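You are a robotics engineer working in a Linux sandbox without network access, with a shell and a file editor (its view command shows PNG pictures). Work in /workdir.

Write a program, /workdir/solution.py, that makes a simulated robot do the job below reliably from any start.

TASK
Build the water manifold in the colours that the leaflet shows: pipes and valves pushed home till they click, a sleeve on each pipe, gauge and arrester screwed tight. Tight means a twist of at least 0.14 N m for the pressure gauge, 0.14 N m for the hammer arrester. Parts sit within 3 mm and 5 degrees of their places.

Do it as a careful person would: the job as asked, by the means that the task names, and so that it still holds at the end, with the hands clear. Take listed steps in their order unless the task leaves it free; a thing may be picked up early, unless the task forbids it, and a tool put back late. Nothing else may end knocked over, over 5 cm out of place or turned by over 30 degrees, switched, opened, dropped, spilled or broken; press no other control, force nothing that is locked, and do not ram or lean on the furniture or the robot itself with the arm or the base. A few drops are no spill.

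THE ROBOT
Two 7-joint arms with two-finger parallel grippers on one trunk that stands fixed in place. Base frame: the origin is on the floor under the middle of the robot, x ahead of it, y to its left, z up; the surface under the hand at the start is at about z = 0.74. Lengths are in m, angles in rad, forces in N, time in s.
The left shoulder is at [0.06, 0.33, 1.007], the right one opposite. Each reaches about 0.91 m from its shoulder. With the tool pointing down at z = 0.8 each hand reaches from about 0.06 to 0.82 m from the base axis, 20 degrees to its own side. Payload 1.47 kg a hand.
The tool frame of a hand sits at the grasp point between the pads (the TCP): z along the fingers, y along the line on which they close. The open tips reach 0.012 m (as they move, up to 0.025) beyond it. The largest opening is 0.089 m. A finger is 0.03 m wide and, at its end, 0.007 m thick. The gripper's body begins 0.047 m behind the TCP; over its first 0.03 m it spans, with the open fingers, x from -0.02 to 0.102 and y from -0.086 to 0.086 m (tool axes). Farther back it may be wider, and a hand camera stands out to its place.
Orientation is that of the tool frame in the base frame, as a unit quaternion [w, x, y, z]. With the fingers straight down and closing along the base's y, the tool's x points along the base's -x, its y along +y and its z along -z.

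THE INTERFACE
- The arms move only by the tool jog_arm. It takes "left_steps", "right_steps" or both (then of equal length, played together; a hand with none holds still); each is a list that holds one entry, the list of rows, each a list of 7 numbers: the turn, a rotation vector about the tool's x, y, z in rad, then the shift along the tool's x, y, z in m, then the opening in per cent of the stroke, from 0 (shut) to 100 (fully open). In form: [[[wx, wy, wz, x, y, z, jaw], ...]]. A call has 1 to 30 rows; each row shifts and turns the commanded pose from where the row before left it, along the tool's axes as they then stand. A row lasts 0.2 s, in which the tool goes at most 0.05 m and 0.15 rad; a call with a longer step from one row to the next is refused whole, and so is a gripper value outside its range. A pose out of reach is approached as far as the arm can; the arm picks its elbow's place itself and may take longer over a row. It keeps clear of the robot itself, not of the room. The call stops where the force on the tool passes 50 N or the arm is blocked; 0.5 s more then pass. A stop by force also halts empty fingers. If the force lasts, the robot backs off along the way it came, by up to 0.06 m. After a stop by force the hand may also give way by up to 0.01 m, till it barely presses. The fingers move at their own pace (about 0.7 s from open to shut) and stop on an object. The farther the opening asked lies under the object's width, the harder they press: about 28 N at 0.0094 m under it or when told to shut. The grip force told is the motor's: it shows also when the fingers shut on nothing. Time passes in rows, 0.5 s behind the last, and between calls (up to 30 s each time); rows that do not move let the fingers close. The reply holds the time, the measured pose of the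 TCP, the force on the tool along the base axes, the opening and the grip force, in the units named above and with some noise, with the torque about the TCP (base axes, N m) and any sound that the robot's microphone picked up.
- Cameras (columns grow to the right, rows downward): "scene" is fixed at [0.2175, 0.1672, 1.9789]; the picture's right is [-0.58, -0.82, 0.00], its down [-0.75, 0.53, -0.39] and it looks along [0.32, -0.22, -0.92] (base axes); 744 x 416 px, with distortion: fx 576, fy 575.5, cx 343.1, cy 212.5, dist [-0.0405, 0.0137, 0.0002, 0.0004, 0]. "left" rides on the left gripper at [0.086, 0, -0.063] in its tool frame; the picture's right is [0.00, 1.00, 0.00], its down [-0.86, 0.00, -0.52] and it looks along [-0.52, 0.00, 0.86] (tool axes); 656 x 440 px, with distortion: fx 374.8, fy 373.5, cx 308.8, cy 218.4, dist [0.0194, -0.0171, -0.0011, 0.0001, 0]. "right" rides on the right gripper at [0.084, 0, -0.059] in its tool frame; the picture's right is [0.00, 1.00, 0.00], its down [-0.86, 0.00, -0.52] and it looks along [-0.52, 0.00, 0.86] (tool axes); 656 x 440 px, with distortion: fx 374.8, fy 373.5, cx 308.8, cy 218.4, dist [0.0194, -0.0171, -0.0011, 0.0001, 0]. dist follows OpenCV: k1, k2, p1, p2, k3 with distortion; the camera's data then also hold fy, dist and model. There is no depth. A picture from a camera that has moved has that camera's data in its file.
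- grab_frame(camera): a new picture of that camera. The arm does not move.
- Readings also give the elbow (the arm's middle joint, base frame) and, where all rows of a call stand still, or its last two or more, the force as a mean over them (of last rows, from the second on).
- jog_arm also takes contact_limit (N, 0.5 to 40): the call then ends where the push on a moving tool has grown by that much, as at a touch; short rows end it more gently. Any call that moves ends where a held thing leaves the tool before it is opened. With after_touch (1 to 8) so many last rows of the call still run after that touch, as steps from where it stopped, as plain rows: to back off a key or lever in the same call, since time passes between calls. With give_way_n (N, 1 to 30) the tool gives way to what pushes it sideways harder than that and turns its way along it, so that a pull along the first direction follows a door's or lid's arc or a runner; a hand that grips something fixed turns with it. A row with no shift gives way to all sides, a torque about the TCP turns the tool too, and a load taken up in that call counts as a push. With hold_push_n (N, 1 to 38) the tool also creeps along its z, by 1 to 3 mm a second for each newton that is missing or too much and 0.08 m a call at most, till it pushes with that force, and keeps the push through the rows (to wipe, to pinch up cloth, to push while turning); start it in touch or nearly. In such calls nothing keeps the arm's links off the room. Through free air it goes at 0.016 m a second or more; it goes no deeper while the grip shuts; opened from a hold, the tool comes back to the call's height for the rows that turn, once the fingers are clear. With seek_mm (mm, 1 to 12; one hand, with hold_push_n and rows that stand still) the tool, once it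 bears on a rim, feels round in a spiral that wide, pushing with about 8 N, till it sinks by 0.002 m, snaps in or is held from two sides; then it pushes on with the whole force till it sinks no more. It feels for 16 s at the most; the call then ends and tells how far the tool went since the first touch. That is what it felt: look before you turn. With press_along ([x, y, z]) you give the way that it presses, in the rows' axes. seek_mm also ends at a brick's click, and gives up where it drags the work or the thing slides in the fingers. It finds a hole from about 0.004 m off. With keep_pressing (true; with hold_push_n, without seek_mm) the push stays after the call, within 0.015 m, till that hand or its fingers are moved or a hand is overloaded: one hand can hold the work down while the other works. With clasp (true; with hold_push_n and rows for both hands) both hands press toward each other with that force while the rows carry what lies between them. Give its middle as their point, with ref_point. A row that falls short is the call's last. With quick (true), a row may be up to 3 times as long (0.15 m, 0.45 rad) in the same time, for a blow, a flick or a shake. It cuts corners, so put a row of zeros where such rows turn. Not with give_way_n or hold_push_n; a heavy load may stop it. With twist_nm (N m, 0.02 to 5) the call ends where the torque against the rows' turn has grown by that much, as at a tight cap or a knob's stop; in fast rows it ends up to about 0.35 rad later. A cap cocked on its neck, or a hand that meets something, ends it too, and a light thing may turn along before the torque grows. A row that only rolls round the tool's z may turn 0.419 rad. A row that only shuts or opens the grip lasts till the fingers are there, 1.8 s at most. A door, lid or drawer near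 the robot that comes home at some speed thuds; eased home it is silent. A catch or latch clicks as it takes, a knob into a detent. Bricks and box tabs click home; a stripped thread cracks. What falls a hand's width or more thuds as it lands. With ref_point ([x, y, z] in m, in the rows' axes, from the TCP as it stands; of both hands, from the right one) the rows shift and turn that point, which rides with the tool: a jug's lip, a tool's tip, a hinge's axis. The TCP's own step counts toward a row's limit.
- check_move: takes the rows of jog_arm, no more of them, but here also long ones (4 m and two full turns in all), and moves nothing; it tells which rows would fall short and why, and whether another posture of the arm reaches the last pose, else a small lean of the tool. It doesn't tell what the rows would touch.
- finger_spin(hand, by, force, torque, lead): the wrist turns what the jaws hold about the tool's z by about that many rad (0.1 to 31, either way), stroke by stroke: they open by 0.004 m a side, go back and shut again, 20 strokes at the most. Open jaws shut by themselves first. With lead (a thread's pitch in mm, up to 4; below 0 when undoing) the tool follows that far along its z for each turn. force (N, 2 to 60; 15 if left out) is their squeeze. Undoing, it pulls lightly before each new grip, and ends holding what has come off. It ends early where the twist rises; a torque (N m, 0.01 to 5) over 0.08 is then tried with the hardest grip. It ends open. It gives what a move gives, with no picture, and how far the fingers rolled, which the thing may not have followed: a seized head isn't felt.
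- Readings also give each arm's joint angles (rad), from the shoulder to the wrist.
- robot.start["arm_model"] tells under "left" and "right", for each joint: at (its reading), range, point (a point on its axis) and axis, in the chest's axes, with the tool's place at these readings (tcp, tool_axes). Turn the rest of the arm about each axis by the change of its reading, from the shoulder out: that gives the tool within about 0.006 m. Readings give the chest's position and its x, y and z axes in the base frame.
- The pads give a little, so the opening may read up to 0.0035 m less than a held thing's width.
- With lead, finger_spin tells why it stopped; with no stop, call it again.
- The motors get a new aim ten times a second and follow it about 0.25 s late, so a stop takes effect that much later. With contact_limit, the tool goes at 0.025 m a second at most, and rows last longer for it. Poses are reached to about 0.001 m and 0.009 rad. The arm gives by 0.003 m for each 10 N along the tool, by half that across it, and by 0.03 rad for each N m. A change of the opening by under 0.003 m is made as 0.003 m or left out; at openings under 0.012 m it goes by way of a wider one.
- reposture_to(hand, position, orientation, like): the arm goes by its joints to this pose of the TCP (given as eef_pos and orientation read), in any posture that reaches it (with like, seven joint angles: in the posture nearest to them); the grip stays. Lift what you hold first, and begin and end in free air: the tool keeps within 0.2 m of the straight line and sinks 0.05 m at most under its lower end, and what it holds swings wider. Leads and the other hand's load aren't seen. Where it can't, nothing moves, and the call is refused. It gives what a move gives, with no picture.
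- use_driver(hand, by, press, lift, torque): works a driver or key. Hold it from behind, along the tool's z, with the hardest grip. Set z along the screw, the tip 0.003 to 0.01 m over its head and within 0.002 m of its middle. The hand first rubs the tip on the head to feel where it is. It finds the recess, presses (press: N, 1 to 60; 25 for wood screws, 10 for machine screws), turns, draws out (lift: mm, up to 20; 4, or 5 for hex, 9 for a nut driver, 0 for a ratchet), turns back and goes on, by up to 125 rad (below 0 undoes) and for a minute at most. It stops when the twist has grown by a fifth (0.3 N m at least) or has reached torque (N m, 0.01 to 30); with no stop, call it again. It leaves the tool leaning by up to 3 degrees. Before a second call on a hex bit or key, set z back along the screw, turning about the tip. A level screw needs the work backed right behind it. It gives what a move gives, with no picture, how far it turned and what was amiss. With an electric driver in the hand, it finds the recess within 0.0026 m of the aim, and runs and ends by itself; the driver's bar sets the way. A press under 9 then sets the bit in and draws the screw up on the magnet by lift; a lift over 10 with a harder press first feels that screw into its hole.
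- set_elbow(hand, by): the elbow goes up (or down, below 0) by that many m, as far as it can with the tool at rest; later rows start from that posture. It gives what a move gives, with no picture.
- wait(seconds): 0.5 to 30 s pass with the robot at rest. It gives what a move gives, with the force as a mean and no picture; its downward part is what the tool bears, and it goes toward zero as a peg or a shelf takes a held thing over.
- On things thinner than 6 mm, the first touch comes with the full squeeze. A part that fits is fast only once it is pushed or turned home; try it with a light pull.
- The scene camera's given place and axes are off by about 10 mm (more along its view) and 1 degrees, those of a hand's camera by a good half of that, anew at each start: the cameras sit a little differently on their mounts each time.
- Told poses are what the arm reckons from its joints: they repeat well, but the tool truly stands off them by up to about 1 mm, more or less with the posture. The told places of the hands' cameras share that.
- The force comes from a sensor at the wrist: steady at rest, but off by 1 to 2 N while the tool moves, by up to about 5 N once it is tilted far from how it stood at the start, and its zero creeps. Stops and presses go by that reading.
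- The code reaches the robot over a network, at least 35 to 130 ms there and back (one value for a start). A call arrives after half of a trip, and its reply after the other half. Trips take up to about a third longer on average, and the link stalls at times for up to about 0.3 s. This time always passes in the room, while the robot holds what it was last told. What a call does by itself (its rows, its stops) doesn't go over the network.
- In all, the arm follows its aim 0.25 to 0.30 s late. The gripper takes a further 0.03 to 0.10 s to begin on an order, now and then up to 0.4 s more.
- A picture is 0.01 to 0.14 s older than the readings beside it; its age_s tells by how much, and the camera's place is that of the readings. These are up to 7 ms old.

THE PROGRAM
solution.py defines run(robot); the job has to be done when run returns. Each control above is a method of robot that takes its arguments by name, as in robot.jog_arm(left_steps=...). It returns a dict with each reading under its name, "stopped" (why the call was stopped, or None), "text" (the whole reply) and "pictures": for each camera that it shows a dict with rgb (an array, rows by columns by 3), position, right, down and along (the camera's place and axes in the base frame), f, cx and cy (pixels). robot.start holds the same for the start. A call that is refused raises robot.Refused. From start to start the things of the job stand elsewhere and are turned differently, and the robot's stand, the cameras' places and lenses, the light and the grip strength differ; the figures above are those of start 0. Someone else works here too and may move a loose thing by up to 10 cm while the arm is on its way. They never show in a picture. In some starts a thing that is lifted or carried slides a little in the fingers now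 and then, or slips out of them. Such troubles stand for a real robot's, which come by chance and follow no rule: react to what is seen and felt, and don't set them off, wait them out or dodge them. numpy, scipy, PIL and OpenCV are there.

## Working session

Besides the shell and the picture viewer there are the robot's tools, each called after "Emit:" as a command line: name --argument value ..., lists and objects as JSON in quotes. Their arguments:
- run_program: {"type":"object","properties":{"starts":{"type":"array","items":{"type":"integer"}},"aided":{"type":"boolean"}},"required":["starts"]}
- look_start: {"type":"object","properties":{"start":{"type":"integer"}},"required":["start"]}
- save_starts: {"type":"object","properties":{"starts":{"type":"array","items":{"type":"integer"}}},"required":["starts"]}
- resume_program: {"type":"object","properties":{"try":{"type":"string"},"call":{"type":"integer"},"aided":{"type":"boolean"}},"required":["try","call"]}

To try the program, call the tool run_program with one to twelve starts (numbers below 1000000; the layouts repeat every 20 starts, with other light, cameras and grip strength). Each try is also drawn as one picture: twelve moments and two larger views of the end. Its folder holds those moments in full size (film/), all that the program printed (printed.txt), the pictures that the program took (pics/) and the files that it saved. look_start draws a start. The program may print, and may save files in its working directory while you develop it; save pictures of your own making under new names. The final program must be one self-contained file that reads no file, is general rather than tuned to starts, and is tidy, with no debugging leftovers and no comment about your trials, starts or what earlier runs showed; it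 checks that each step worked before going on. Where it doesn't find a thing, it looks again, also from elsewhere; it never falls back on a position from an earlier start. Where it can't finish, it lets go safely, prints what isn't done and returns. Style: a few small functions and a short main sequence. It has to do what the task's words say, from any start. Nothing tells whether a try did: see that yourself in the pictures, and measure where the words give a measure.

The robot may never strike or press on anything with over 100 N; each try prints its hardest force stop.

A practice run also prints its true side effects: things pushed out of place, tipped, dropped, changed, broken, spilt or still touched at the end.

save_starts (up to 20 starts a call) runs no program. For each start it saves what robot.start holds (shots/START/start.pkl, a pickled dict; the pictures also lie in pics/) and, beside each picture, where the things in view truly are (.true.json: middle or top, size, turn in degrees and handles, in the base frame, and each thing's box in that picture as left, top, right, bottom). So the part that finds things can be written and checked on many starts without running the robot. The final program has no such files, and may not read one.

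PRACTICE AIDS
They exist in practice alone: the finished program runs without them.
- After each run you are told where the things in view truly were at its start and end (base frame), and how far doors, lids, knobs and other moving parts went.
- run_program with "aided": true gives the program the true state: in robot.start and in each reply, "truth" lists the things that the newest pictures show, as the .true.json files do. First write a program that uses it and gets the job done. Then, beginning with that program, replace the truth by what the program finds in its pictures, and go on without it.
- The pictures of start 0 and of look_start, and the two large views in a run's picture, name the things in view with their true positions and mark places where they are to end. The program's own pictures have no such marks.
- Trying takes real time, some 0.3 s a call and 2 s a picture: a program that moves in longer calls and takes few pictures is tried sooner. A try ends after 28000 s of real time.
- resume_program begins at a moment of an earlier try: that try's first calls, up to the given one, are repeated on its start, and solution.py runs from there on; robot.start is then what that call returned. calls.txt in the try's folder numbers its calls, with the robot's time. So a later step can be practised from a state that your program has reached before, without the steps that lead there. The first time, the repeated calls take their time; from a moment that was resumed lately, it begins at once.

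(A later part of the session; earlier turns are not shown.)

```bash
cd /workdir; cat src/d_shape.py src/e_models.py src/f_fit.py src/g_things.py
```

```text
# ---------------------------------------------------------------- shapes

class Prism:
    """A prism along the z of `pose`, given in mm; with many sides it is a cylinder."""

    def __init__(self, material, radius, low, high, sides=24, at=(0, 0, 0), turn=(0, 0, 0), weight=1.0):
        self.material, self.sides, self.weight = material, sides, weight
        self.pose = frame(np.array(at) / 1000, np.array(turn) * RAD)
        angles = 2 * np.pi * np.arange(sides) / sides
        flats = np.column_stack([np.cos(angles), np.sin(angles)])
        ring = (flats + np.roll(flats, 1, 0)) / (1 + np.cos(angles[1])) * radius
        self.low, self.high = (carry(self.pose, np.column_stack([ring, np.full(sides, z)]) / 1000) for z in (low, high))
        self.normals = np.vstack([np.column_stack([flats, 0 * angles]), -UP, UP]) @ self.pose[:3, :3].T
        self.offsets = (self.normals * np.vstack([self.low, self.low[0], self.high[0]])).sum(1)

    def entry(self, origins, ways):
        """How many `ways` from its origin each ray enters; infinite where it misses."""
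        slope, depth = ways @ self.normals.T + 1e-12, self.offsets - origins @ self.normals.T
        enter = np.where(slope < 0, depth / slope, -np.inf).max(-1)
        return np.where(enter < np.where(slope > 0, depth / slope, np.inf).min(-1), enter, np.inf)

    def skin(self, grain):
        """Rows of point, normal and area, spread over the faces."""
        rows = []
        for k in range(self.sides):
            across, upward = self.low[(k + 1) % self.sides] - self.low[k], self.high[k] - self.low[k]
            points = (self.low[k] + spread(across, grain)[:, None] + spread(upward, grain)).reshape(-1, 3)
            area = np.linalg.norm(np.cross(across, upward)) / len(points)
            rows += [[*point, *self.normals[k], area] for point in points]
        sizes = np.ptp(self.low @ self.pose[:3, :3], axis=0)[:2, None] * self.pose[:3, :2].T
        grid = (spread(sizes[0], grain)[:, None] + spread(sizes[1], grain) - sizes.sum(0) / 2).reshape(-1, 3)
        area = np.linalg.norm(np.cross(*sizes)) / len(grid)
        for ring, normal in ((self.low, self.normals[-2]), (self.high, self.normals[-1])):
            points = grid + ring.mean(0)
            rows += [[*point, *normal, area] for point in points if np.all(self.normals @ point < self.offsets + 1e-6)]
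        return np.array(rows) * [1, 1, 1, 1, 1, 1, self.weight]

    def edges(self, grain):
        """Rows of point, direction, the normals of the two faces that meet, and whether they meet sharply."""
        rows = []
        for k, side in enumerate(self.normals[:-2]):
            after = (k + 1) % self.sides
            for a, b, other, sharp in ((self.low[k], self.low[after], self.normals[-2], True),
                                       (self.high[k], self.high[after], self.normals[-1], True),
                                       (self.low[k], self.high[k], self.normals[k - 1], self.sides == 4)):
                rows += [[*point, *unit(b - a), *side, *other, sharp] for point in a + spread(b - a, grain)]
        return np.array(rows)


def spread(span, grain):
    count = int(np.ceil(np.linalg.norm(span) / grain))
    return (np.arange(count)[:, None] + 0.5) / count * span


class Shape:
    """A rigid thing made of prisms."""
    SIGHTS = unit([[np.cos(2.4 * k) * np.sqrt(1 - z * z), np.sin(2.4 * k) * np.sqrt(1 - z * z), z]
                   for k, z in enumerate(np.linspace(-0.995, 0.995, 200))])

    def __init__(self, prisms, grain=0.003):
        self.prisms, self.grain = prisms, grain
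        self.corners = np.vstack([ring for prism in prisms for ring in (prism.low, prism.high)])

    def hidden(self, points, ways):
        """Whether the shape itself stands between the points and an eye that lies `ways` from them."""
        start = points + 20 * ways
        return np.any([prism.entry(start, -ways) < 20 - 5e-5 for prism in self.prisms], axis=0)

    def gather(self, sample):
        rows = [(sample(prism, self.grain), MATERIALS.index(prism.material)) for prism in self.prisms]
        return np.vstack([r for r, _ in rows]), np.concatenate([np.full(len(r), m) for r, m in rows])

    @cached_property
    def skin(self):
        return self.gather(Prism.skin)

    @cached_property
    def edges(self):
        return self.gather(Prism.edges)

    @cached_property
    def shown(self):
        """For each line of sight, the areas (mm2) of those points of the skin that are not hidden."""
        rows = self.skin[0]
        shown = np.float32(self.SIGHTS @ rows[:, 3:6].T > 0) * rows[:, 6] * 1e6
        for areas, sight in zip(shown, self.SIGHTS):
            areas[areas > 0] *= ~self.hidden(rows[areas > 0, :3], sight)
        return shown

    def outline(self, eye):
        """The visible edges: their points, directions, and materials."""
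        rows, materials = self.edges
        ways = unit(eye - rows[:, :3])
        first, second = (ways * rows[:, 6:9]).sum(1) > 0, (ways * rows[:, 9:12]).sum(1) > 0
        keep = np.flatnonzero((first != second) | (first & (rows[:, 12] > 0)))
        keep = keep[~self.hidden(rows[keep, :3] + 2e-4 * ways[keep], ways[keep])]
        return rows[keep, :3], rows[keep, 3:6], materials[keep]


BARS, PORTS, THREAD = {"red": 45, "blue": -45}, (90, 30, -30), -105


def pipe_shape(colour):
    return Shape([Prism(colour, 8, -44, 44), Prism("any", 7.2, -45, -44), Prism("white", 7.2, 44, 45),
                  Prism("any", 5.2, -45.1, 45.1), Prism("any", 8.05, -23.5, -22.5)])


def sleeve_shape(colour):
    pale = colour == "white"
    return Shape([Prism(colour, 11.5, -10, 9.9, weight=0.25 if pale else 1), Prism(colour, 11.5, 9.9, 10),
                  Prism("shade" if pale else colour, 8.6, -10.1, 10.1, weight=0.6)], grain=0.002)


def valve_shape(colour):
    return Shape([Prism("brass", 13.5, -32, 32), Prism("any", 12.3, -35, 35), Prism(colour, 9, 34, 35.3, weight=3),
                  Prism("any", 8.5, -35.1, -34), Prism("brass", 3.5, 12, 21, 12, turn=(0, -90, 0)),
                  Prism(colour, 4.5, -18, 18, 12, at=(-24.5, 0, 0), weight=2)])


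def gauge_shape(_):
    return Shape([Prism("brass", 6.6, -34, -23), Prism("brass", 8.5, -23, -10), Prism("black", 25, -10, 10),
                  Prism("white", 23.5, 9, 10.3), Prism("grey", 24.8, -10.1, -9)])


def arrester_shape(_):
    return Shape([Prism("brass", 6.6, -52, -41), Prism("brass", 11.5, -41, -31), Prism("copper", 11, -31, -22),
                  Prism("copper", 13, -22, 47), Prism("copper", 11, 47, 52)])


def port_shape(colour, at=(0, 0, 0)):
    return Shape([Prism("brass", 13, 50, 79, at=at), Prism(colour, 12.5, 79, 84, at=at), Prism("any", 9.5, 83, 84.1, at=at)],
                 grain=0.002)


def thread_shape(_, at=(0, 0, 0)):
    return Shape([Prism("brass", 11.2, 50, 72, at=at), Prism("any", 7.3, 71, 72.1, at=at)], grain=0.002)


def board_shape(_):
    prisms = [Prism("wood", (85, 170), 0, 12, 4), Prism("red", (10, 30), 11, 12.2, 4, at=(3, 30, 0)),
              Prism("blue", (10, 30), 11, 12.2, 4, at=(-73, 30, 0))]
    prisms += [Prism("grey", (75, 9), 12, 22, 4, at=(0, y, 0)) for y in (122, -68)]
    for colour, x in BARS.items():
        bar = dict(at=(x, 0, 39), turn=(-90, 0, 0))
        prisms += [Prism("brass", 16, -128, 138, **bar), Prism("brass", 18, -138, -128, **bar),
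                   Prism("brass", 20, 138, 157, **bar), Prism(colour, 14.5, 157, 168, **bar),
                   Prism(colour, 17.5, 114, 130, **bar), Prism(colour, 17.5, -76, -60, **bar)]
        prisms += thread_shape(None, (x, THREAD, 0)).prisms
        prisms += [prism for y in PORTS for prism in port_shape(colour, (x, y, 0)).prisms]
    return Shape(prisms, grain=0.008)


def rack_shape(_):
    return Shape([Prism("wood", (58, 108), 0, 30, 4)], grain=0.008)


def on_leaflet(right, up):
    """A point of the leaflet's face, in mm."""
    return up * np.sin(30 * RAD), -right, 2 + up * np.cos(30 * RAD)


def leaflet_shape(_):
    def patch(material, right, up, size, front):
        return Prism(material, size, front - 1, front, 4, at=on_leaflet(right, up), turn=(0, -60, 0))
    drawings = [patch("any", right, up, (22, 42), 0.1) for right in (-135, 0, 135) for up in (40, 128, 216)]
    return Shape([patch("white", 0, 150, (150, 211.5), 0), patch("any", 0, 150, (150, 211.5), -1), *drawings,
                  patch("any", 135, 45.2, (30.8, 61.5), 0.2), Prism("any", (90, 222), 0, 1, 4, at=(95, 0, 0))], grain=0.008)


def tip_shape(opening):
    tip, half = 1000 * finger_reach(opening), 500 * opening
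    return Shape([Prism("black", (15.2, thick / 2), tip - back, tip - front, 4, at=(0, side * (half + thick / 2), 0))
                  for side in (1, -1) for thick, front, back in ((2, 1, 30), (6.9, 2.1, 12))], grain=0.001)


def finger_shape(opening):
    tip, half = 1000 * finger_reach(opening), 500 * opening
    return Shape([Prism("black", (15.5, thick / 2), tip - back, tip - front, 4, at=(0, side * (half + thick / 2), 0))
                  for side in (1, -1) for thick, front, back in ((7.5, 0, 14), (14, 14, 40), (24, 40, 55), (45, 55, 75))],
                 grain=0.004)


# For each kind: its shape, the material that gives it away, and the ways it rests (tilt, roll about its axis).
KINDS = {
    "board": (board_shape, "blue", [(0, 0)]),
    "leaflet": (leaflet_shape, "white", [(0, 0)]),
    "rack": (rack_shape, "wood", [(0, 0)]),
    "port": (port_shape, None, [(0, 0)]),
    "thread": (thread_shape, "brass", [(0, 0)]),
    "pipe": (pipe_shape, None, [(0, 0), (90, 0)]),
    "gauge": (gauge_shape, "black", [(0, 0), (52, 0), (90, 0), (180, 0)]),
    "arrester": (arrester_shape, "copper", [(0, 0), (90, 0), (180, 0)]),
    "valve": (valve_shape, None, [(0, 0), (90, 20), (90, 160), (180, 0)]),
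    "sleeve": (sleeve_shape, None, [(0, 0), (90, 0)])}

# For each kind of part, the heights of its middle over the bench: where it meets its socket,
# where it ends going in freely, and where it is home.
FITS = {"gauge": (0.106, 0.1006, 0.095), "arrester": (0.124, 0.119, 0.1134), "pipe": (0.129, 0.1075, 0.106),
        "sleeve": (0.161, 0.101, 0.095), "valve": (0.186, 0.1645, 0.163)}
SCREWED = ("gauge", "arrester")


# ---------------------------------------------------------------- fitting shapes to pictures

DICE = np.random.default_rng(0)


def nudged(poses, steps):
    """Poses shifted and turned about their own origins, along the base axes."""
    result = frame(turn=steps[..., 3:]) @ poses
    result[..., :3, 3] = poses[..., :3, 3] + steps[..., :3]
    return result


def support(shape, poses, pictures, count=400):
    """For each pose: the pixels that agree with the pictures less those that don't, and all that show it."""
    rows, materials = shape.skin
    some = np.flatnonzero((materials != MATERIALS.index("any")) & shape.shown.any(0))
    stride = max(1, len(some) / count)
    some = some[np.int32(np.arange(0, len(some) - 0.5, stride))]
    points, normals, shown = rows[some, :3], rows[some, 3:6], shape.shown[:, some] * stride
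    placed, (gain, seen) = carry(poses, points), np.zeros((2, len(poses)))
    for picture in pictures:
        near = np.flatnonzero(np.all(np.abs(picture.project(poses[:, :3, 3])[0] - picture.lens[:2, 2]) < 520, axis=1))
        eyes = ((picture.camera[:3, 3] - poses[near, None, :3, 3]) @ poses[near, :3, :3])[:, 0]
        pixels, depths = picture.project(placed[near])
        v, u = picture.index(pixels)
        facing = np.maximum(0, eyes @ normals.T - (points * normals).sum(1)) * (depths < picture.depth[v, u] + 0.003)
        areas = shown[np.argmax(eyes @ shape.SIGHTS.T, axis=1)] * facing * 0.14 / np.maximum(depths, 0.03) ** 3
        gain[near] += (areas * picture.evidence[materials[some], v, u]).sum(1) / 100
        seen[near] += areas.sum(1)
    return gain, seen


def search(shape, poses, pictures, play):
    """The best pose near any of those given; the rows of `play` are the likely shifts and turns."""
    poses = poses[np.argsort(-support(shape, poses, pictures, 120)[0])]
    for keep, scale in ((24, 1), (12, 0.7), (6, 0.5), (3, 0.3), (2, 0.2), (1, 0.1)):
        poses = poses[:keep]
        steps = DICE.normal(size=(len(poses), 240 // max(len(poses), 2), 6)) @ play * scale
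        steps[:, 0] = 0
        tried = nudged(poses[:, None], steps)
        gains = support(shape, tried.reshape(-1, 4, 4), pictures)[0].reshape(tried.shape[:2])
        poses = tried[np.arange(len(poses)), gains.argmax(1)][np.argsort(-gains.max(1))]
    return poses[0]


def edge_offsets(shape, pose, picture, span):
    """Points of the outline, their normals in the picture, how far along these (px) an edge shows, and how clearly."""
    points, ways, materials = shape.outline((np.linalg.inv(pose) @ picture.camera)[:3, 3])
    pixels, depths = picture.project(carry(pose, points))
    run = picture.project(carry(pose, points + 1e-4 * ways))[0] - pixels
    normals = unit(run[:, ::-1] * (1, -1))
    reach = np.clip(span * picture.lens[0, 0] / np.median(depths), 1.2, 12)
    steps = np.arange(-np.ceil(reach) - 3, np.ceil(reach) + 3.1, 0.5)
    lines = np.float32(pixels[:, None] + steps[:, None] * normals[:, None])
    colours = cv2.remap(np.float32(picture.rgb), lines, None, cv2.INTER_LINEAR) / picture.arm.bench_colour
    change = np.linalg.norm(colours[:, 4:] - colours[:, :-4], axis=2)
    v, u = picture.index(lines)
    own = picture.evidence[materials[:, None], v, u]
    fits = 0.6 + 0.004 * np.maximum(own[:, 8:], own[:, :-8])
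    before, peak, after = change[:, 1:-3], change[:, 2:-2], change[:, 3:-1]
    worth = (peak > before) * (peak >= after) * np.sqrt(peak) * fits * np.exp(-(steps[4:-4] / reach) ** 2)
    best = np.arange(len(points)), worth.argmax(1)
    offsets = steps[4:-4][best[1]] + 0.25 * ((after - before) / np.maximum(2 * peak - before - after, 1e-6))[best]
    free = (depths < picture.depth[v, u][:, np.abs(steps) <= 3].min(1) + 0.004) & (worth[best] > 0.1)
    clarity = np.minimum(worth[best] / 0.5, 1) ** 2 * np.linalg.norm(run, axis=1) * depths / 0.0375
    return points, normals, offsets, clarity * free


def polish(shape, pose, pictures, play, spans=(0.003, 0.002, 0.001, 0.001)):
    """Moves the pose, as far as `play` lets it, till the shape's outline lies on the pictures' edges."""
    step = np.zeros(6)
    for span in spans:
        now = nudged(pose, step @ play)
        probes = nudged(pose, (step + 0.01 * np.eye(6)) @ play)
        rates, offsets, weights = [], [], []
        for picture in pictures:
            points, normals, offset, clarity = edge_offsets(shape, now, picture, span)
            moved = picture.project(carry(probes, points))[0] - picture.project(carry(now, points))[0]
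            rates, offsets, weights = rates + [100 * (moved * normals).sum(2).T], offsets + [offset], weights + [clarity]
        rates, offsets, weights = np.vstack(rates), np.concatenate(offsets), np.concatenate(weights)
        change = np.zeros(6)
        for scale in (400 * span, 0.8, 0.5):
            weighted = rates.T * weights * 0.2 / (1 + ((offsets - rates @ change) / (0.3 + scale)) ** 2)
            change = np.linalg.solve(weighted @ rates + np.eye(6), weighted @ offsets - step)
        step += change
    return nudged(pose, step @ play)


def agreement(shape, pose, poses, pictures):
    """For poses near `pose`: the share of the outline that runs along edges of the pictures."""
    total, length = np.zeros(len(poses)), 0.5
    for picture in pictures:
        points, ways, _ = shape.outline((np.linalg.inv(pose) @ picture.camera)[:3, 3])
        pixels, depths = picture.project(carry(pose, points))
        free = depths < picture.depth[picture.index(pixels)] + 0.004
        run = (picture.project(carry(pose, points + 1e-4 * ways))[0] - pixels)[free] @ (1, 1j)
        slopes = picture.slopes[picture.index(picture.project(carry(poses, points[free]))[0])]
        total -= (slopes @ (np.conj(run) ** 2 / (np.abs(run) + 1e-9))).real
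        length += np.abs(run).sum()
    return total / length


def settle(shape, pose, pictures, play):
    """The pose within the play whose outline the pictures bear out best, and how well they do."""
    steps = np.zeros((1, 6))
    for scale in (1.2, 0.5, 0.2):
        steps = np.vstack([steps, DICE.choice(steps, 400) + scale * DICE.normal(size=(400, 6)) * play.any(1)])
        worth = agreement(shape, pose, nudged(pose, steps @ play), pictures) - 0.015 * (steps ** 2).sum(1)
        steps = steps[np.argsort(-worth)[:8]]
    pose = polish(shape, nudged(pose, steps[0] @ play), pictures, 0.5 * play, spans=(0.0007, 0.0005))
    return pose, agreement(shape, pose, pose[None], pictures)[0]


# ---------------------------------------------------------------- things on the bench

CELL, CORNER, CELLS = 0.0015, np.array([0.15, -0.81]), (700, 1080)
SLIDING = np.diag([0.004, 0.004, 0, 0, 0, 0.12])
LOOSE = np.diag([0.004, 0.004, 0.004, 0.2, 0.2, 0.2])


def cells(points):
    index = np.int32(np.clip((points[..., :2] - CORNER) / CELL + 0.5, 0, np.subtract(CELLS, 1)))
    return index[..., 0], index[..., 1]


def on_bench(points):
    return (points[..., 0] > 0.28) & (points[..., 0] < 1.02) & (np.abs(points[..., 1]) < 0.66)


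@cache
def shape_of(kind, colour):
    return KINDS[kind][0](colour)


class Thing:
    """A thing of the job and its pose, as far as that is known."""

    def __init__(self, kind, colour=None, pose=None):
        self.kind, self.colour, self.shape = kind, colour, shape_of(kind, colour)
        self.key = MATERIALS.index(colour or KINDS[kind][1])
        self.rests = np.array([frame(turn=(tilt * RAD, 0, 0)) @ frame(turn=roll * RAD * UP) for tilt, roll in KINDS[kind][2]])
        self.pose, self.drawn = pose, None
        self.home, self.socket, self.needs, self.fitted = None, None, None, False

    def __str__(self):
        return f"{self.colour or ''} {self.kind}".strip()

    def patches(self):
        """The heights of its upper side, piece by piece, as windows of the bench's grid."""
        if self.drawn is None or self.drawn[0] is not self.pose:
            back, patches = np.linalg.inv(self.pose), []
            for prism in self.shape.prisms:
                rows, columns = cells(carry(self.pose, np.vstack([prism.low, prism.high])))
                window = np.s_[rows.min():rows.max() + 1, columns.min():columns.max() + 1]
                sky = np.dstack([np.mgrid[window].transpose(1, 2, 0) * CELL + CORNER, 2 + 0 * np.mgrid[window][0]])
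                patches.append((window, 2 - prism.entry(carry(back, sky), -back[:3, 2])))
            self.drawn = self.pose, patches
        return self.drawn[1]

    def match(self, pictures):
        """How well the pictures bear out its pose, from -1 to 1; 0 where they don't show it."""
        gain, seen = support(self.shape, self.pose[None], pictures)
        return gain[0] / (seen[0] + 0.1 * self.shape.shown[:, self.shape.skin[1] == self.key].sum(1).mean())

    def refine(self, pictures, play):
        """Improves its pose; tells how well it matches then."""
        starts = [self.pose] + [self.pose @ frame(turn=(np.pi, 0, 0))] * (self.kind == "valve")
        self.pose = search(self.shape, np.array(starts), pictures, play)
        showing = [picture for picture in pictures if self.match([picture]) > 0.05]
        if showing:
            self.pose = polish(self.shape, self.pose, showing, play)
        return self.match(pictures)


def relief(things):
    """A map of heights over the bench."""
    heights = np.full(CELLS, TABLE, np.float32)
    for thing in things:
        for window, patch in thing.patches() if thing.pose is not None else ():
            heights[window] = np.maximum(heights[window], patch)
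    return heights


def guesses(thing, pictures, floor, near, within, count=3000):
    """Resting poses that put the thing's telling material where some picture shows that material."""
    sightings = []
    for picture in pictures:
        v, u = np.nonzero((picture.evidence[thing.key] > 50) & (picture.depth > 0.13))
        spots = picture.on_plane(np.column_stack([u, v]), TABLE + 0.02)
        sightings += [np.hstack([spots, picture.camera[:3, 3] - spots])[on_bench(spots)]]
    sightings = np.vstack(sightings)
    if not len(sightings):
        return sightings
    spots, ways = np.split(DICE.choice(sightings, 2 * count), 2, axis=1)
    yaws = DICE.uniform(-1, 1, (2 * count, 1)) * (0.5 if thing.kind == "leaflet" else np.pi)
    poses = nudged(DICE.choice(thing.rests, 2 * count), yaws * np.eye(6)[5])
    marks = carry(poses, DICE.choice(thing.shape.skin[0][thing.shape.skin[1] == thing.key, :3], (2 * count, 1)))[:, 0]
    lowest = carry(poses, thing.shape.corners)[..., 2].min(1)
    level = TABLE + DICE.choice([0, 0, 0.012, 0.03], 2 * count)
    lowest += 0.022 * (thing.kind == "pipe") * (level > TABLE + 0.02) * poses[:, 2, 2]
    poses[:, :3, 3] = spots - marks + ways * ((level - lowest + marks[:, 2] - spots[:, 2]) / ways[:, 2])[:, None]
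    keep = (np.abs(floor[cells(poses[:, :3, 3])] - level) < 0.002) & on_bench(poses[:, :3, 3])
    return poses[keep & (np.linalg.norm(poses[:, :2, 3] - near[:2], axis=1) < within)]


def locate(thing, pictures, others, near=np.zeros(2), within=2.0):
    """Finds the thing among what the others don't account for; tells how well it matches there."""
    for picture, other in itertools.product(pictures, others):
        picture.account_for(other)
    poses = guesses(thing, pictures, relief([other for other in others if other.kind in ("board", "rack")]), near, within)
    if not len(poses):
        return -1
    thing.pose = search(thing.shape, poses, pictures, SLIDING * (3 if thing.kind in ("board", "leaflet", "rack") else 1))
    match, resting = thing.refine(pictures, SLIDING), thing.pose
    if thing.kind in FITS and thing.refine(pictures, LOOSE) < match + 0.12:
        thing.pose = resting
    return thing.match(pictures)
```

```bash
cd /workdir; cat src/h_room.py src/i_plan.py
```

```text
# ---------------------------------------------------------------- room for the hand

# Balls that cover the hand (x, y, z, radius) and points on the fingers (x, outward, behind the tip).
PALM = np.array([*[(x, y, -55, 13) for x in (-12, 12) for y in (-40, -20, 0, 20, 40)], (0, -30, -80, 32), (0, 30, -80, 32),
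                 (0, -15, -112, 46), (0, 15, -112, 46), (0, 0, -155, 50), (0, 0, -200, 50), (0, 0, -250, 55),
                 (90, 0, -78, 32), (60, 0, -115, 22)]) / 1000
FINGERS = np.array([(x, side * out, back, 1) for side in (1, -1) for x in (-15, -7.5, 0, 7.5, 15) for out, back in
                    ((0.01, 0), (7.5, 0), (7.5, 7), (0.01, 14), (14, 14), (14, 27), (24, 40), (45, 55), (45, 70))]) / 1000


def hand_balls(tools, openings, widths):
    """The hand at many poses; the finger tips are taken as far out as they get when they close to the widths."""
    balls = np.tile(np.vstack([FINGERS, PALM]), (len(tools), 1, 1))
    balls[:, :len(FINGERS), 1] += np.sign(FINGERS[:, 1]) * np.reshape(openings, (-1, 1)) / 2
    balls[:, :len(FINGERS), 2] = finger_reach(np.reshape(widths, (-1, 1))) - FINGERS[:, 2]
    balls[..., :3] = carry(tools, balls[..., :3])
    return balls


def forearm_balls(arm, joints):
    points = arm.chain.forward(joints)[1]
    centres = points[:, 5:6] + np.array([[0], [0.25], [0.5], [0.75]]) * (points[:, 3:4] - points[:, 5:6])
    return np.dstack([centres, np.full(centres.shape[:2], 0.072)])


class Room:
    """The free room over the bench, from maps of the greatest height within growing distances."""
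    REACHES = np.array([0, 1, 2, 3, 4, 6, 8, 11, 15, 20, 26, 34, 44, 56, 66])

    def __init__(self, things):
        heights, layers = relief(things), []
        heights[heights < TABLE + 1e-4] = 0
        for reach in range(self.REACHES[-1] + 1):
            layers += [heights] * (reach in self.REACHES)
            heights = cv2.dilate(heights, cv2.getStructuringElement((cv2.MORPH_CROSS, cv2.MORPH_RECT)[reach % 2], (3, 3)))
        self.layers, self.inner = np.dstack(layers), np.float32([0, *(self.REACHES[:-1] + 0.5) * CELL])

    def distance(self, points):
        above = np.maximum(0, np.float32(points[..., 2:3]) - self.layers[cells(points)])
        return np.minimum(np.sqrt((above ** 2 + self.inner ** 2).min(-1)), self.REACHES[-1] * CELL)

    def slack(self, arm, balls):
        """How far each set of balls stays from the things, the arm's own foot and the other arm at rest."""
        away = balls[..., :3] - arm.chain.points[1]
        foot = np.linalg.norm(np.maximum(away, (-9, -9, 0)), axis=-1) - 0.08
        other = np.maximum(arm.side * balls[..., 1] + 0.36, balls[..., 0] - 0.52)
        return (np.minimum(self.distance(balls), np.minimum(foot, other)) - balls[..., 3]).min(-1)

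    def leeway(self, arm, joints):
        """The slack of the whole arm with what it holds, the bench included, in many postures."""
        tools = arm.chain.forward(joints)[0]
        balls = [hand_balls(tools, arm.opening if arm.held else STROKE, 0.02), forearm_balls(arm, joints)]
        if arm.held:
            skin = arm.held.shape.skin[0]
            points = carry(tools @ np.linalg.inv(arm.grip), skin[::len(skin) // 80, :3])
            balls.append(np.dstack([points, np.zeros(points.shape[:2])]))
        balls = np.hstack(balls)
        return np.minimum(self.slack(arm, balls), (balls[..., 2] - balls[..., 3]).min(1) - TABLE)

    def rate(self, arm, tools, openings, widths):
        """For each pose of the tool: how awkward it is (infinite if it can't be taken), and the posture."""
        costs, joints = np.full(len(tools), np.inf), np.zeros((len(tools), 7))
        wrists = tools[:, :3, 3] - 0.25 * tools[:, :3, 2]
        some = np.flatnonzero((tools[:, 2, 2] < -0.3) & (np.linalg.norm(wrists - arm.chain.points[0], axis=1) < 0.75))
        balls = hand_balls(tools[some], *(np.broadcast_to(size, len(tools))[some] for size in (openings, widths)))
        slack = np.where((balls[..., 2] - balls[..., 3]).min(1) > TABLE, self.slack(arm, balls), -1)
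        some, slack = some[slack > 0], slack[slack > 0]
        if len(some):
            joints[some], strain = arm.chain.solve(tools[some])
            slack = np.minimum(slack, self.slack(arm, forearm_balls(arm, joints[some])))
            lifts = arm.chain.follow(raised(tools[some], 0.05), joints[some], rounds=12)[1]
            costs[some] = np.where(lifts & (slack > 0), strain + 2.5 * np.exp(-np.abs(slack) / 0.004), np.inf)
        return costs, joints

    def spots(self, near, count=5):
        """Free places on the front of the bench, apart from each other."""
        grid = np.array([(x, y, TABLE) for x in np.arange(0.39, 0.66, 0.015) for y in np.arange(-0.45, 0.46, 0.015)])
        free = self.distance(grid)
        worth = np.where(free > 0.045, free - 0.05 * np.abs(grid[:, 1] - near) - 0.15 * np.abs(grid[:, 0] - 0.43), -np.inf)
        spots = []
        while len(spots) < count and np.isfinite(worth.max()):
            spots.append(grid[worth.argmax()])
            worth[np.linalg.norm(grid - spots[-1], axis=1) < 0.08] = -np.inf
        return np.reshape(spots, (-1, 3))


def overhead(arm, room, tool, joints, least):
    """The lowest pose straight over the tool's where the hand is free, and its posture."""
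    tools = raised(tool, least + np.arange(0, 0.2, 0.01))
    postures, reached = arm.chain.follow(tools, np.tile(joints, (len(tools), 1)))
    best = np.argmax(np.where(reached, np.minimum(room.leeway(arm, postures), 0.014), -1))
    return tools[best], postures[best]


def rise(arm, room, least=0.0):
    arm.move(overhead(arm, room, arm.pose, arm.joints, least)[0], step=0.02)


def between(a, b, step):
    return np.linspace(a, b, int(np.ceil(np.abs(b - a).max() / step + 1e-6)) + 1)[1:]


def travel(arm, room, goal):
    """Goes to a posture on the lowest way that is free."""
    lifts = np.array([0, 0.03, 0.06, 0.1, 0.15, 0.22])
    over_start, over_goal = (arm.chain.follow(raised(arm.chain.forward(end[None])[0], lifts), np.tile(end, (len(lifts), 1)))[0]
                             for end in (arm.joints, goal))
    pairs = sorted(itertools.product(range(len(lifts)), repeat=2), key=lambda pair: sum(pair) + max(pair))
    needed = min(0.012, room.leeway(arm, np.array([arm.joints, goal])).min() - 0.002)
    for detour, (a, b) in itertools.product(([], [arm.rest]), pairs):
        way = [arm.joints, *[over_start[a]] * (a > 0), *detour, *[over_goal[b]] * (b > 0), goal]
        if room.leeway(arm, np.vstack([between(*leg, 0.02) for leg in itertools.pairwise(way)])).min() > needed:
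            for leg in itertools.pairwise(way):
                for posture in between(*leg, 1.2):
                    arm.repose(posture)
            return
    raise Setback("there is no free way")


# ---------------------------------------------------------------- choosing grasps and moves

# Where along its axis a part may be taken (mm): the best place standing, the best lying, and others.
HEIGHTS = {"pipe": (20, 0, -20), "sleeve": (0, 0), "valve": (12, 0, 27), "gauge": (0, 0, -20),
           "arrester": (32, 5, -12, -42)}
LEANS = np.array([0, 10, -10, 20, -20, 30, -30, 45, -45, 60, -60]) * RAD
RELEASE = 0.01

Grasps = namedtuple("Grasps", "grip width opening cost style")
Move = namedtuple("Move", "cost arm grip width opening pick put place final")


def standing(thing, pose):
    return pose[2, 2] > 0.97 or (thing.kind in ("pipe", "sleeve") and pose[2, 2] < -0.97)


def spans(thing, grips, margin):
    """Where, along the closing line, the part begins and ends between the pads; and how far it reaches back."""
    points = carry(np.linalg.inv(grips), thing.shape.skin[0][::3, :3])
    inside = (np.abs(points[..., 0]) < 0.015 + margin) & (points[..., 2] < 0.024 + margin)
    return (np.where(inside, points[..., 1], 1).min(1), np.where(inside, points[..., 1], -1).max(1),
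            np.where(np.abs(points[..., 0]) < 0.025, points[..., 2], 0).min(1))


def grasps(thing, pose):
    """Ways to close the fingers, on a level line, across the part's axis."""
    heights, on_end = np.array(HEIGHTS[thing.kind]) / 1000, abs(pose[2, 2]) > 0.97
    round_ = on_end and thing.kind != "valve"
    offsets = np.arange(0, 360, 15) if round_ else (0, 20, -20, 90, 160, 180, 200, 270) if on_end else (0, 180)
    yaw, lean, height, depth = (grid.ravel() for grid in np.meshgrid(
        np.array(offsets) * RAD, LEANS, np.unique(heights), (0.016,) if standing(thing, pose) else (0.016, 0.023)))
    pads = carry(pose, along(2, height))
    tools = leaning(heading(pose[:3, 0 if on_end else 2]) + yaw, lean, pads) @ frame(along(2, -depth))
    floor = carry(pose, thing.shape.corners)[:, 2].min()
    lift = np.maximum(0, max(floor, TABLE) + 0.0018 - (tools[:, 2, 3] - 0.0246 * np.cos(lean) - 0.015 * np.abs(np.sin(lean))))
    grips = np.linalg.inv(pose) @ raised(tools, lift)
    (low, high, back), (firm_low, firm_high, _) = spans(thing, grips, 0.002), spans(thing, grips, -0.001)
    grips, widths = grips @ frame(along(1, (low + high) / 2)), high - low
    grips = grips @ frame(along(2, 0.0246 - finger_reach(np.clip(widths, 0, STROKE))))
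    best = heights[0] * np.sign(pose[2, 2]) if standing(thing, pose) else heights[1]
    costs = 12 * np.abs(height - best) + 40 * (depth - 0.016) + 15 * lift + 0.4 * lean ** 2
    styles = np.unique(np.column_stack([yaw * (not round_), lean, height, depth]), axis=0, return_inverse=True)[1].ravel()
    keep = (back > -0.04) & (widths > 0) & (widths < firm_high - firm_low + 0.004)
    return Grasps(np.tile(grips[keep], (2, 1, 1)), np.tile(widths[keep], 2), np.add.outer((0.016, 0.007), widths[keep]).ravel(),
                  np.add.outer((0, 0.8), costs[keep]).ravel(), np.tile(styles[keep], 2))


class Planner:
    """Finds the moves that bring one part from where it is into its socket."""

    def __init__(self, arms, thing, room, whim=0.0):
        self.arms, self.thing, self.room, self.whim = arms, thing, room, whim

    def picks(self, pose):
        """For each arm, the best grasp of each style that it can take, and the postures for them."""
        options = grasps(self.thing, pose)
        for arm in self.arms:
            costs, joints = self.room.rate(arm, pose @ options.grip, options.opening, options.width)
            costs += options.cost + self.whim * DICE.random(len(costs))
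            order = np.argsort(costs)[:np.isfinite(costs).sum()]
            best = order[np.unique(options.style[order], return_index=True)[1]]
            yield arm, Grasps(*(column[best] for column in options._replace(cost=costs))), joints[best]

    def best_move(self, picks, places_for, final):
        """The cheapest pair of a grasp and one of the places that `places_for` gives for it."""
        best = Move(np.inf, *[None] * 8)
        for arm, options, joints in picks:
            places, extra = places_for(options.grip)
            some = np.argsort(options.cost + extra)[:min(20, np.isfinite(extra).sum())]
            if len(some):
                places = np.broadcast_to(places, (len(extra), *places.shape[-3:]))[some]
                widths = np.repeat(options.width[some], places.shape[1])
                costs, puts = self.room.rate(arm, (places @ options.grip[some, None]).reshape(-1, 4, 4), widths + RELEASE, widths)
                costs += np.repeat((options.cost + extra)[some], places.shape[1]) + self.whim * DICE.random(len(costs))
                k = costs.argmin()
                g = some[k // places.shape[1]]
                if costs[k] < best.cost:
                    best = Move(costs[k], arm, options.grip[g], options.width[g], options.opening[g], joints[g], puts[k],
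                                places.reshape(-1, 4, 4)[k], final)
        return best

    def upright(self, place, grips, yaws):
        """The part standing at a place, turned by the yaws; how far the tool leans there."""
        flip = (grips[:, 2, 2] > 0) * (self.thing.kind in ("pipe", "sleeve"))
        places = (place @ frame(turn=along(2, yaws))) @ frame(turn=along(0, np.pi * flip))[:, None]
        return places, np.arccos(np.clip(-(places[:, 0] @ grips)[:, 2, 2], -1, 1))

    def in_socket(self, grips):
        kind = self.thing.kind
        places, lean = self.upright(seat(self.thing, FITS[kind][1]), grips, np.arange(0, 1 if kind == "valve" else 360, 20) * RAD)
        extra = np.where(lean < (2 if kind in SCREWED else 47) * RAD, 2.5 * lean ** 2, np.inf)
        if kind == "valve":
            extra += np.where(np.abs(grips[:, 1, 1]) > 0.9, 0.25 * (grips[:, 0, 0] > 0), np.inf)
        return places, extra

    def stood_at(self, spot, grips):
        place = frame(spot - self.thing.shape.corners[:, 2].min() * UP)
        places, lean = self.upright(place, grips, np.arange(0, 360, 30) * RAD)
        return places, np.where(lean < 68 * RAD, 0.3 * lean ** 2, np.inf)

    def laid_at(self, spot, grips):
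        """The part lying at a spot with the fingers closing on a level line."""
        across = unit(grips[:, :3, 1] * (1, 1, 0))
        up = np.cross(UP, across)
        up *= np.where((up * grips[:, :3, 2]).sum(1) > 0, -1, 1)[:, None]
        lying = frame(turn=turn_of(np.stack([np.broadcast_to(UP, up.shape), np.cross(up, UP), up], 1)))
        lying = raised(lying, -carry(lying, self.thing.shape.corners)[..., 2].min(1))
        return frame(spot, along(2, np.arange(0, 360, 45) * RAD)) @ lying[:, None], np.zeros(len(grips))

    def plan(self, pose, stops=2, may_fit=True):
        """The first move of the best way, with at most so many stops on the bench; its cost is that of the whole way."""
        picks = list(self.picks(pose))
        best = self.best_move(picks if may_fit else [], self.in_socket, True)
        for places_for, further in ((self.stood_at, 0), (self.laid_at, 1))[:stops]:
            if best.cost > 2.5 + 3 * further:
                spots = self.room.spots(self.thing.socket.pose[1, 3])
                moves = sorted((self.best_move(picks, partial(places_for, spot), False) for spot in spots), key=lambda move: move.cost)
                for move in moves[:3]:
                    if move.cost + 1.5 < best.cost:
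                        total = move.cost + 1.2 + self.plan(move.place, further).cost
                        best = move._replace(cost=total) if total < best.cost else best
        return best


def seat(thing, height):
    """The part's pose over its socket, with its middle so high over the bench."""
    place = thing.home.copy()
    place[:3, 3] = *thing.socket.pose[:2, 3], TABLE + height
    return place
```

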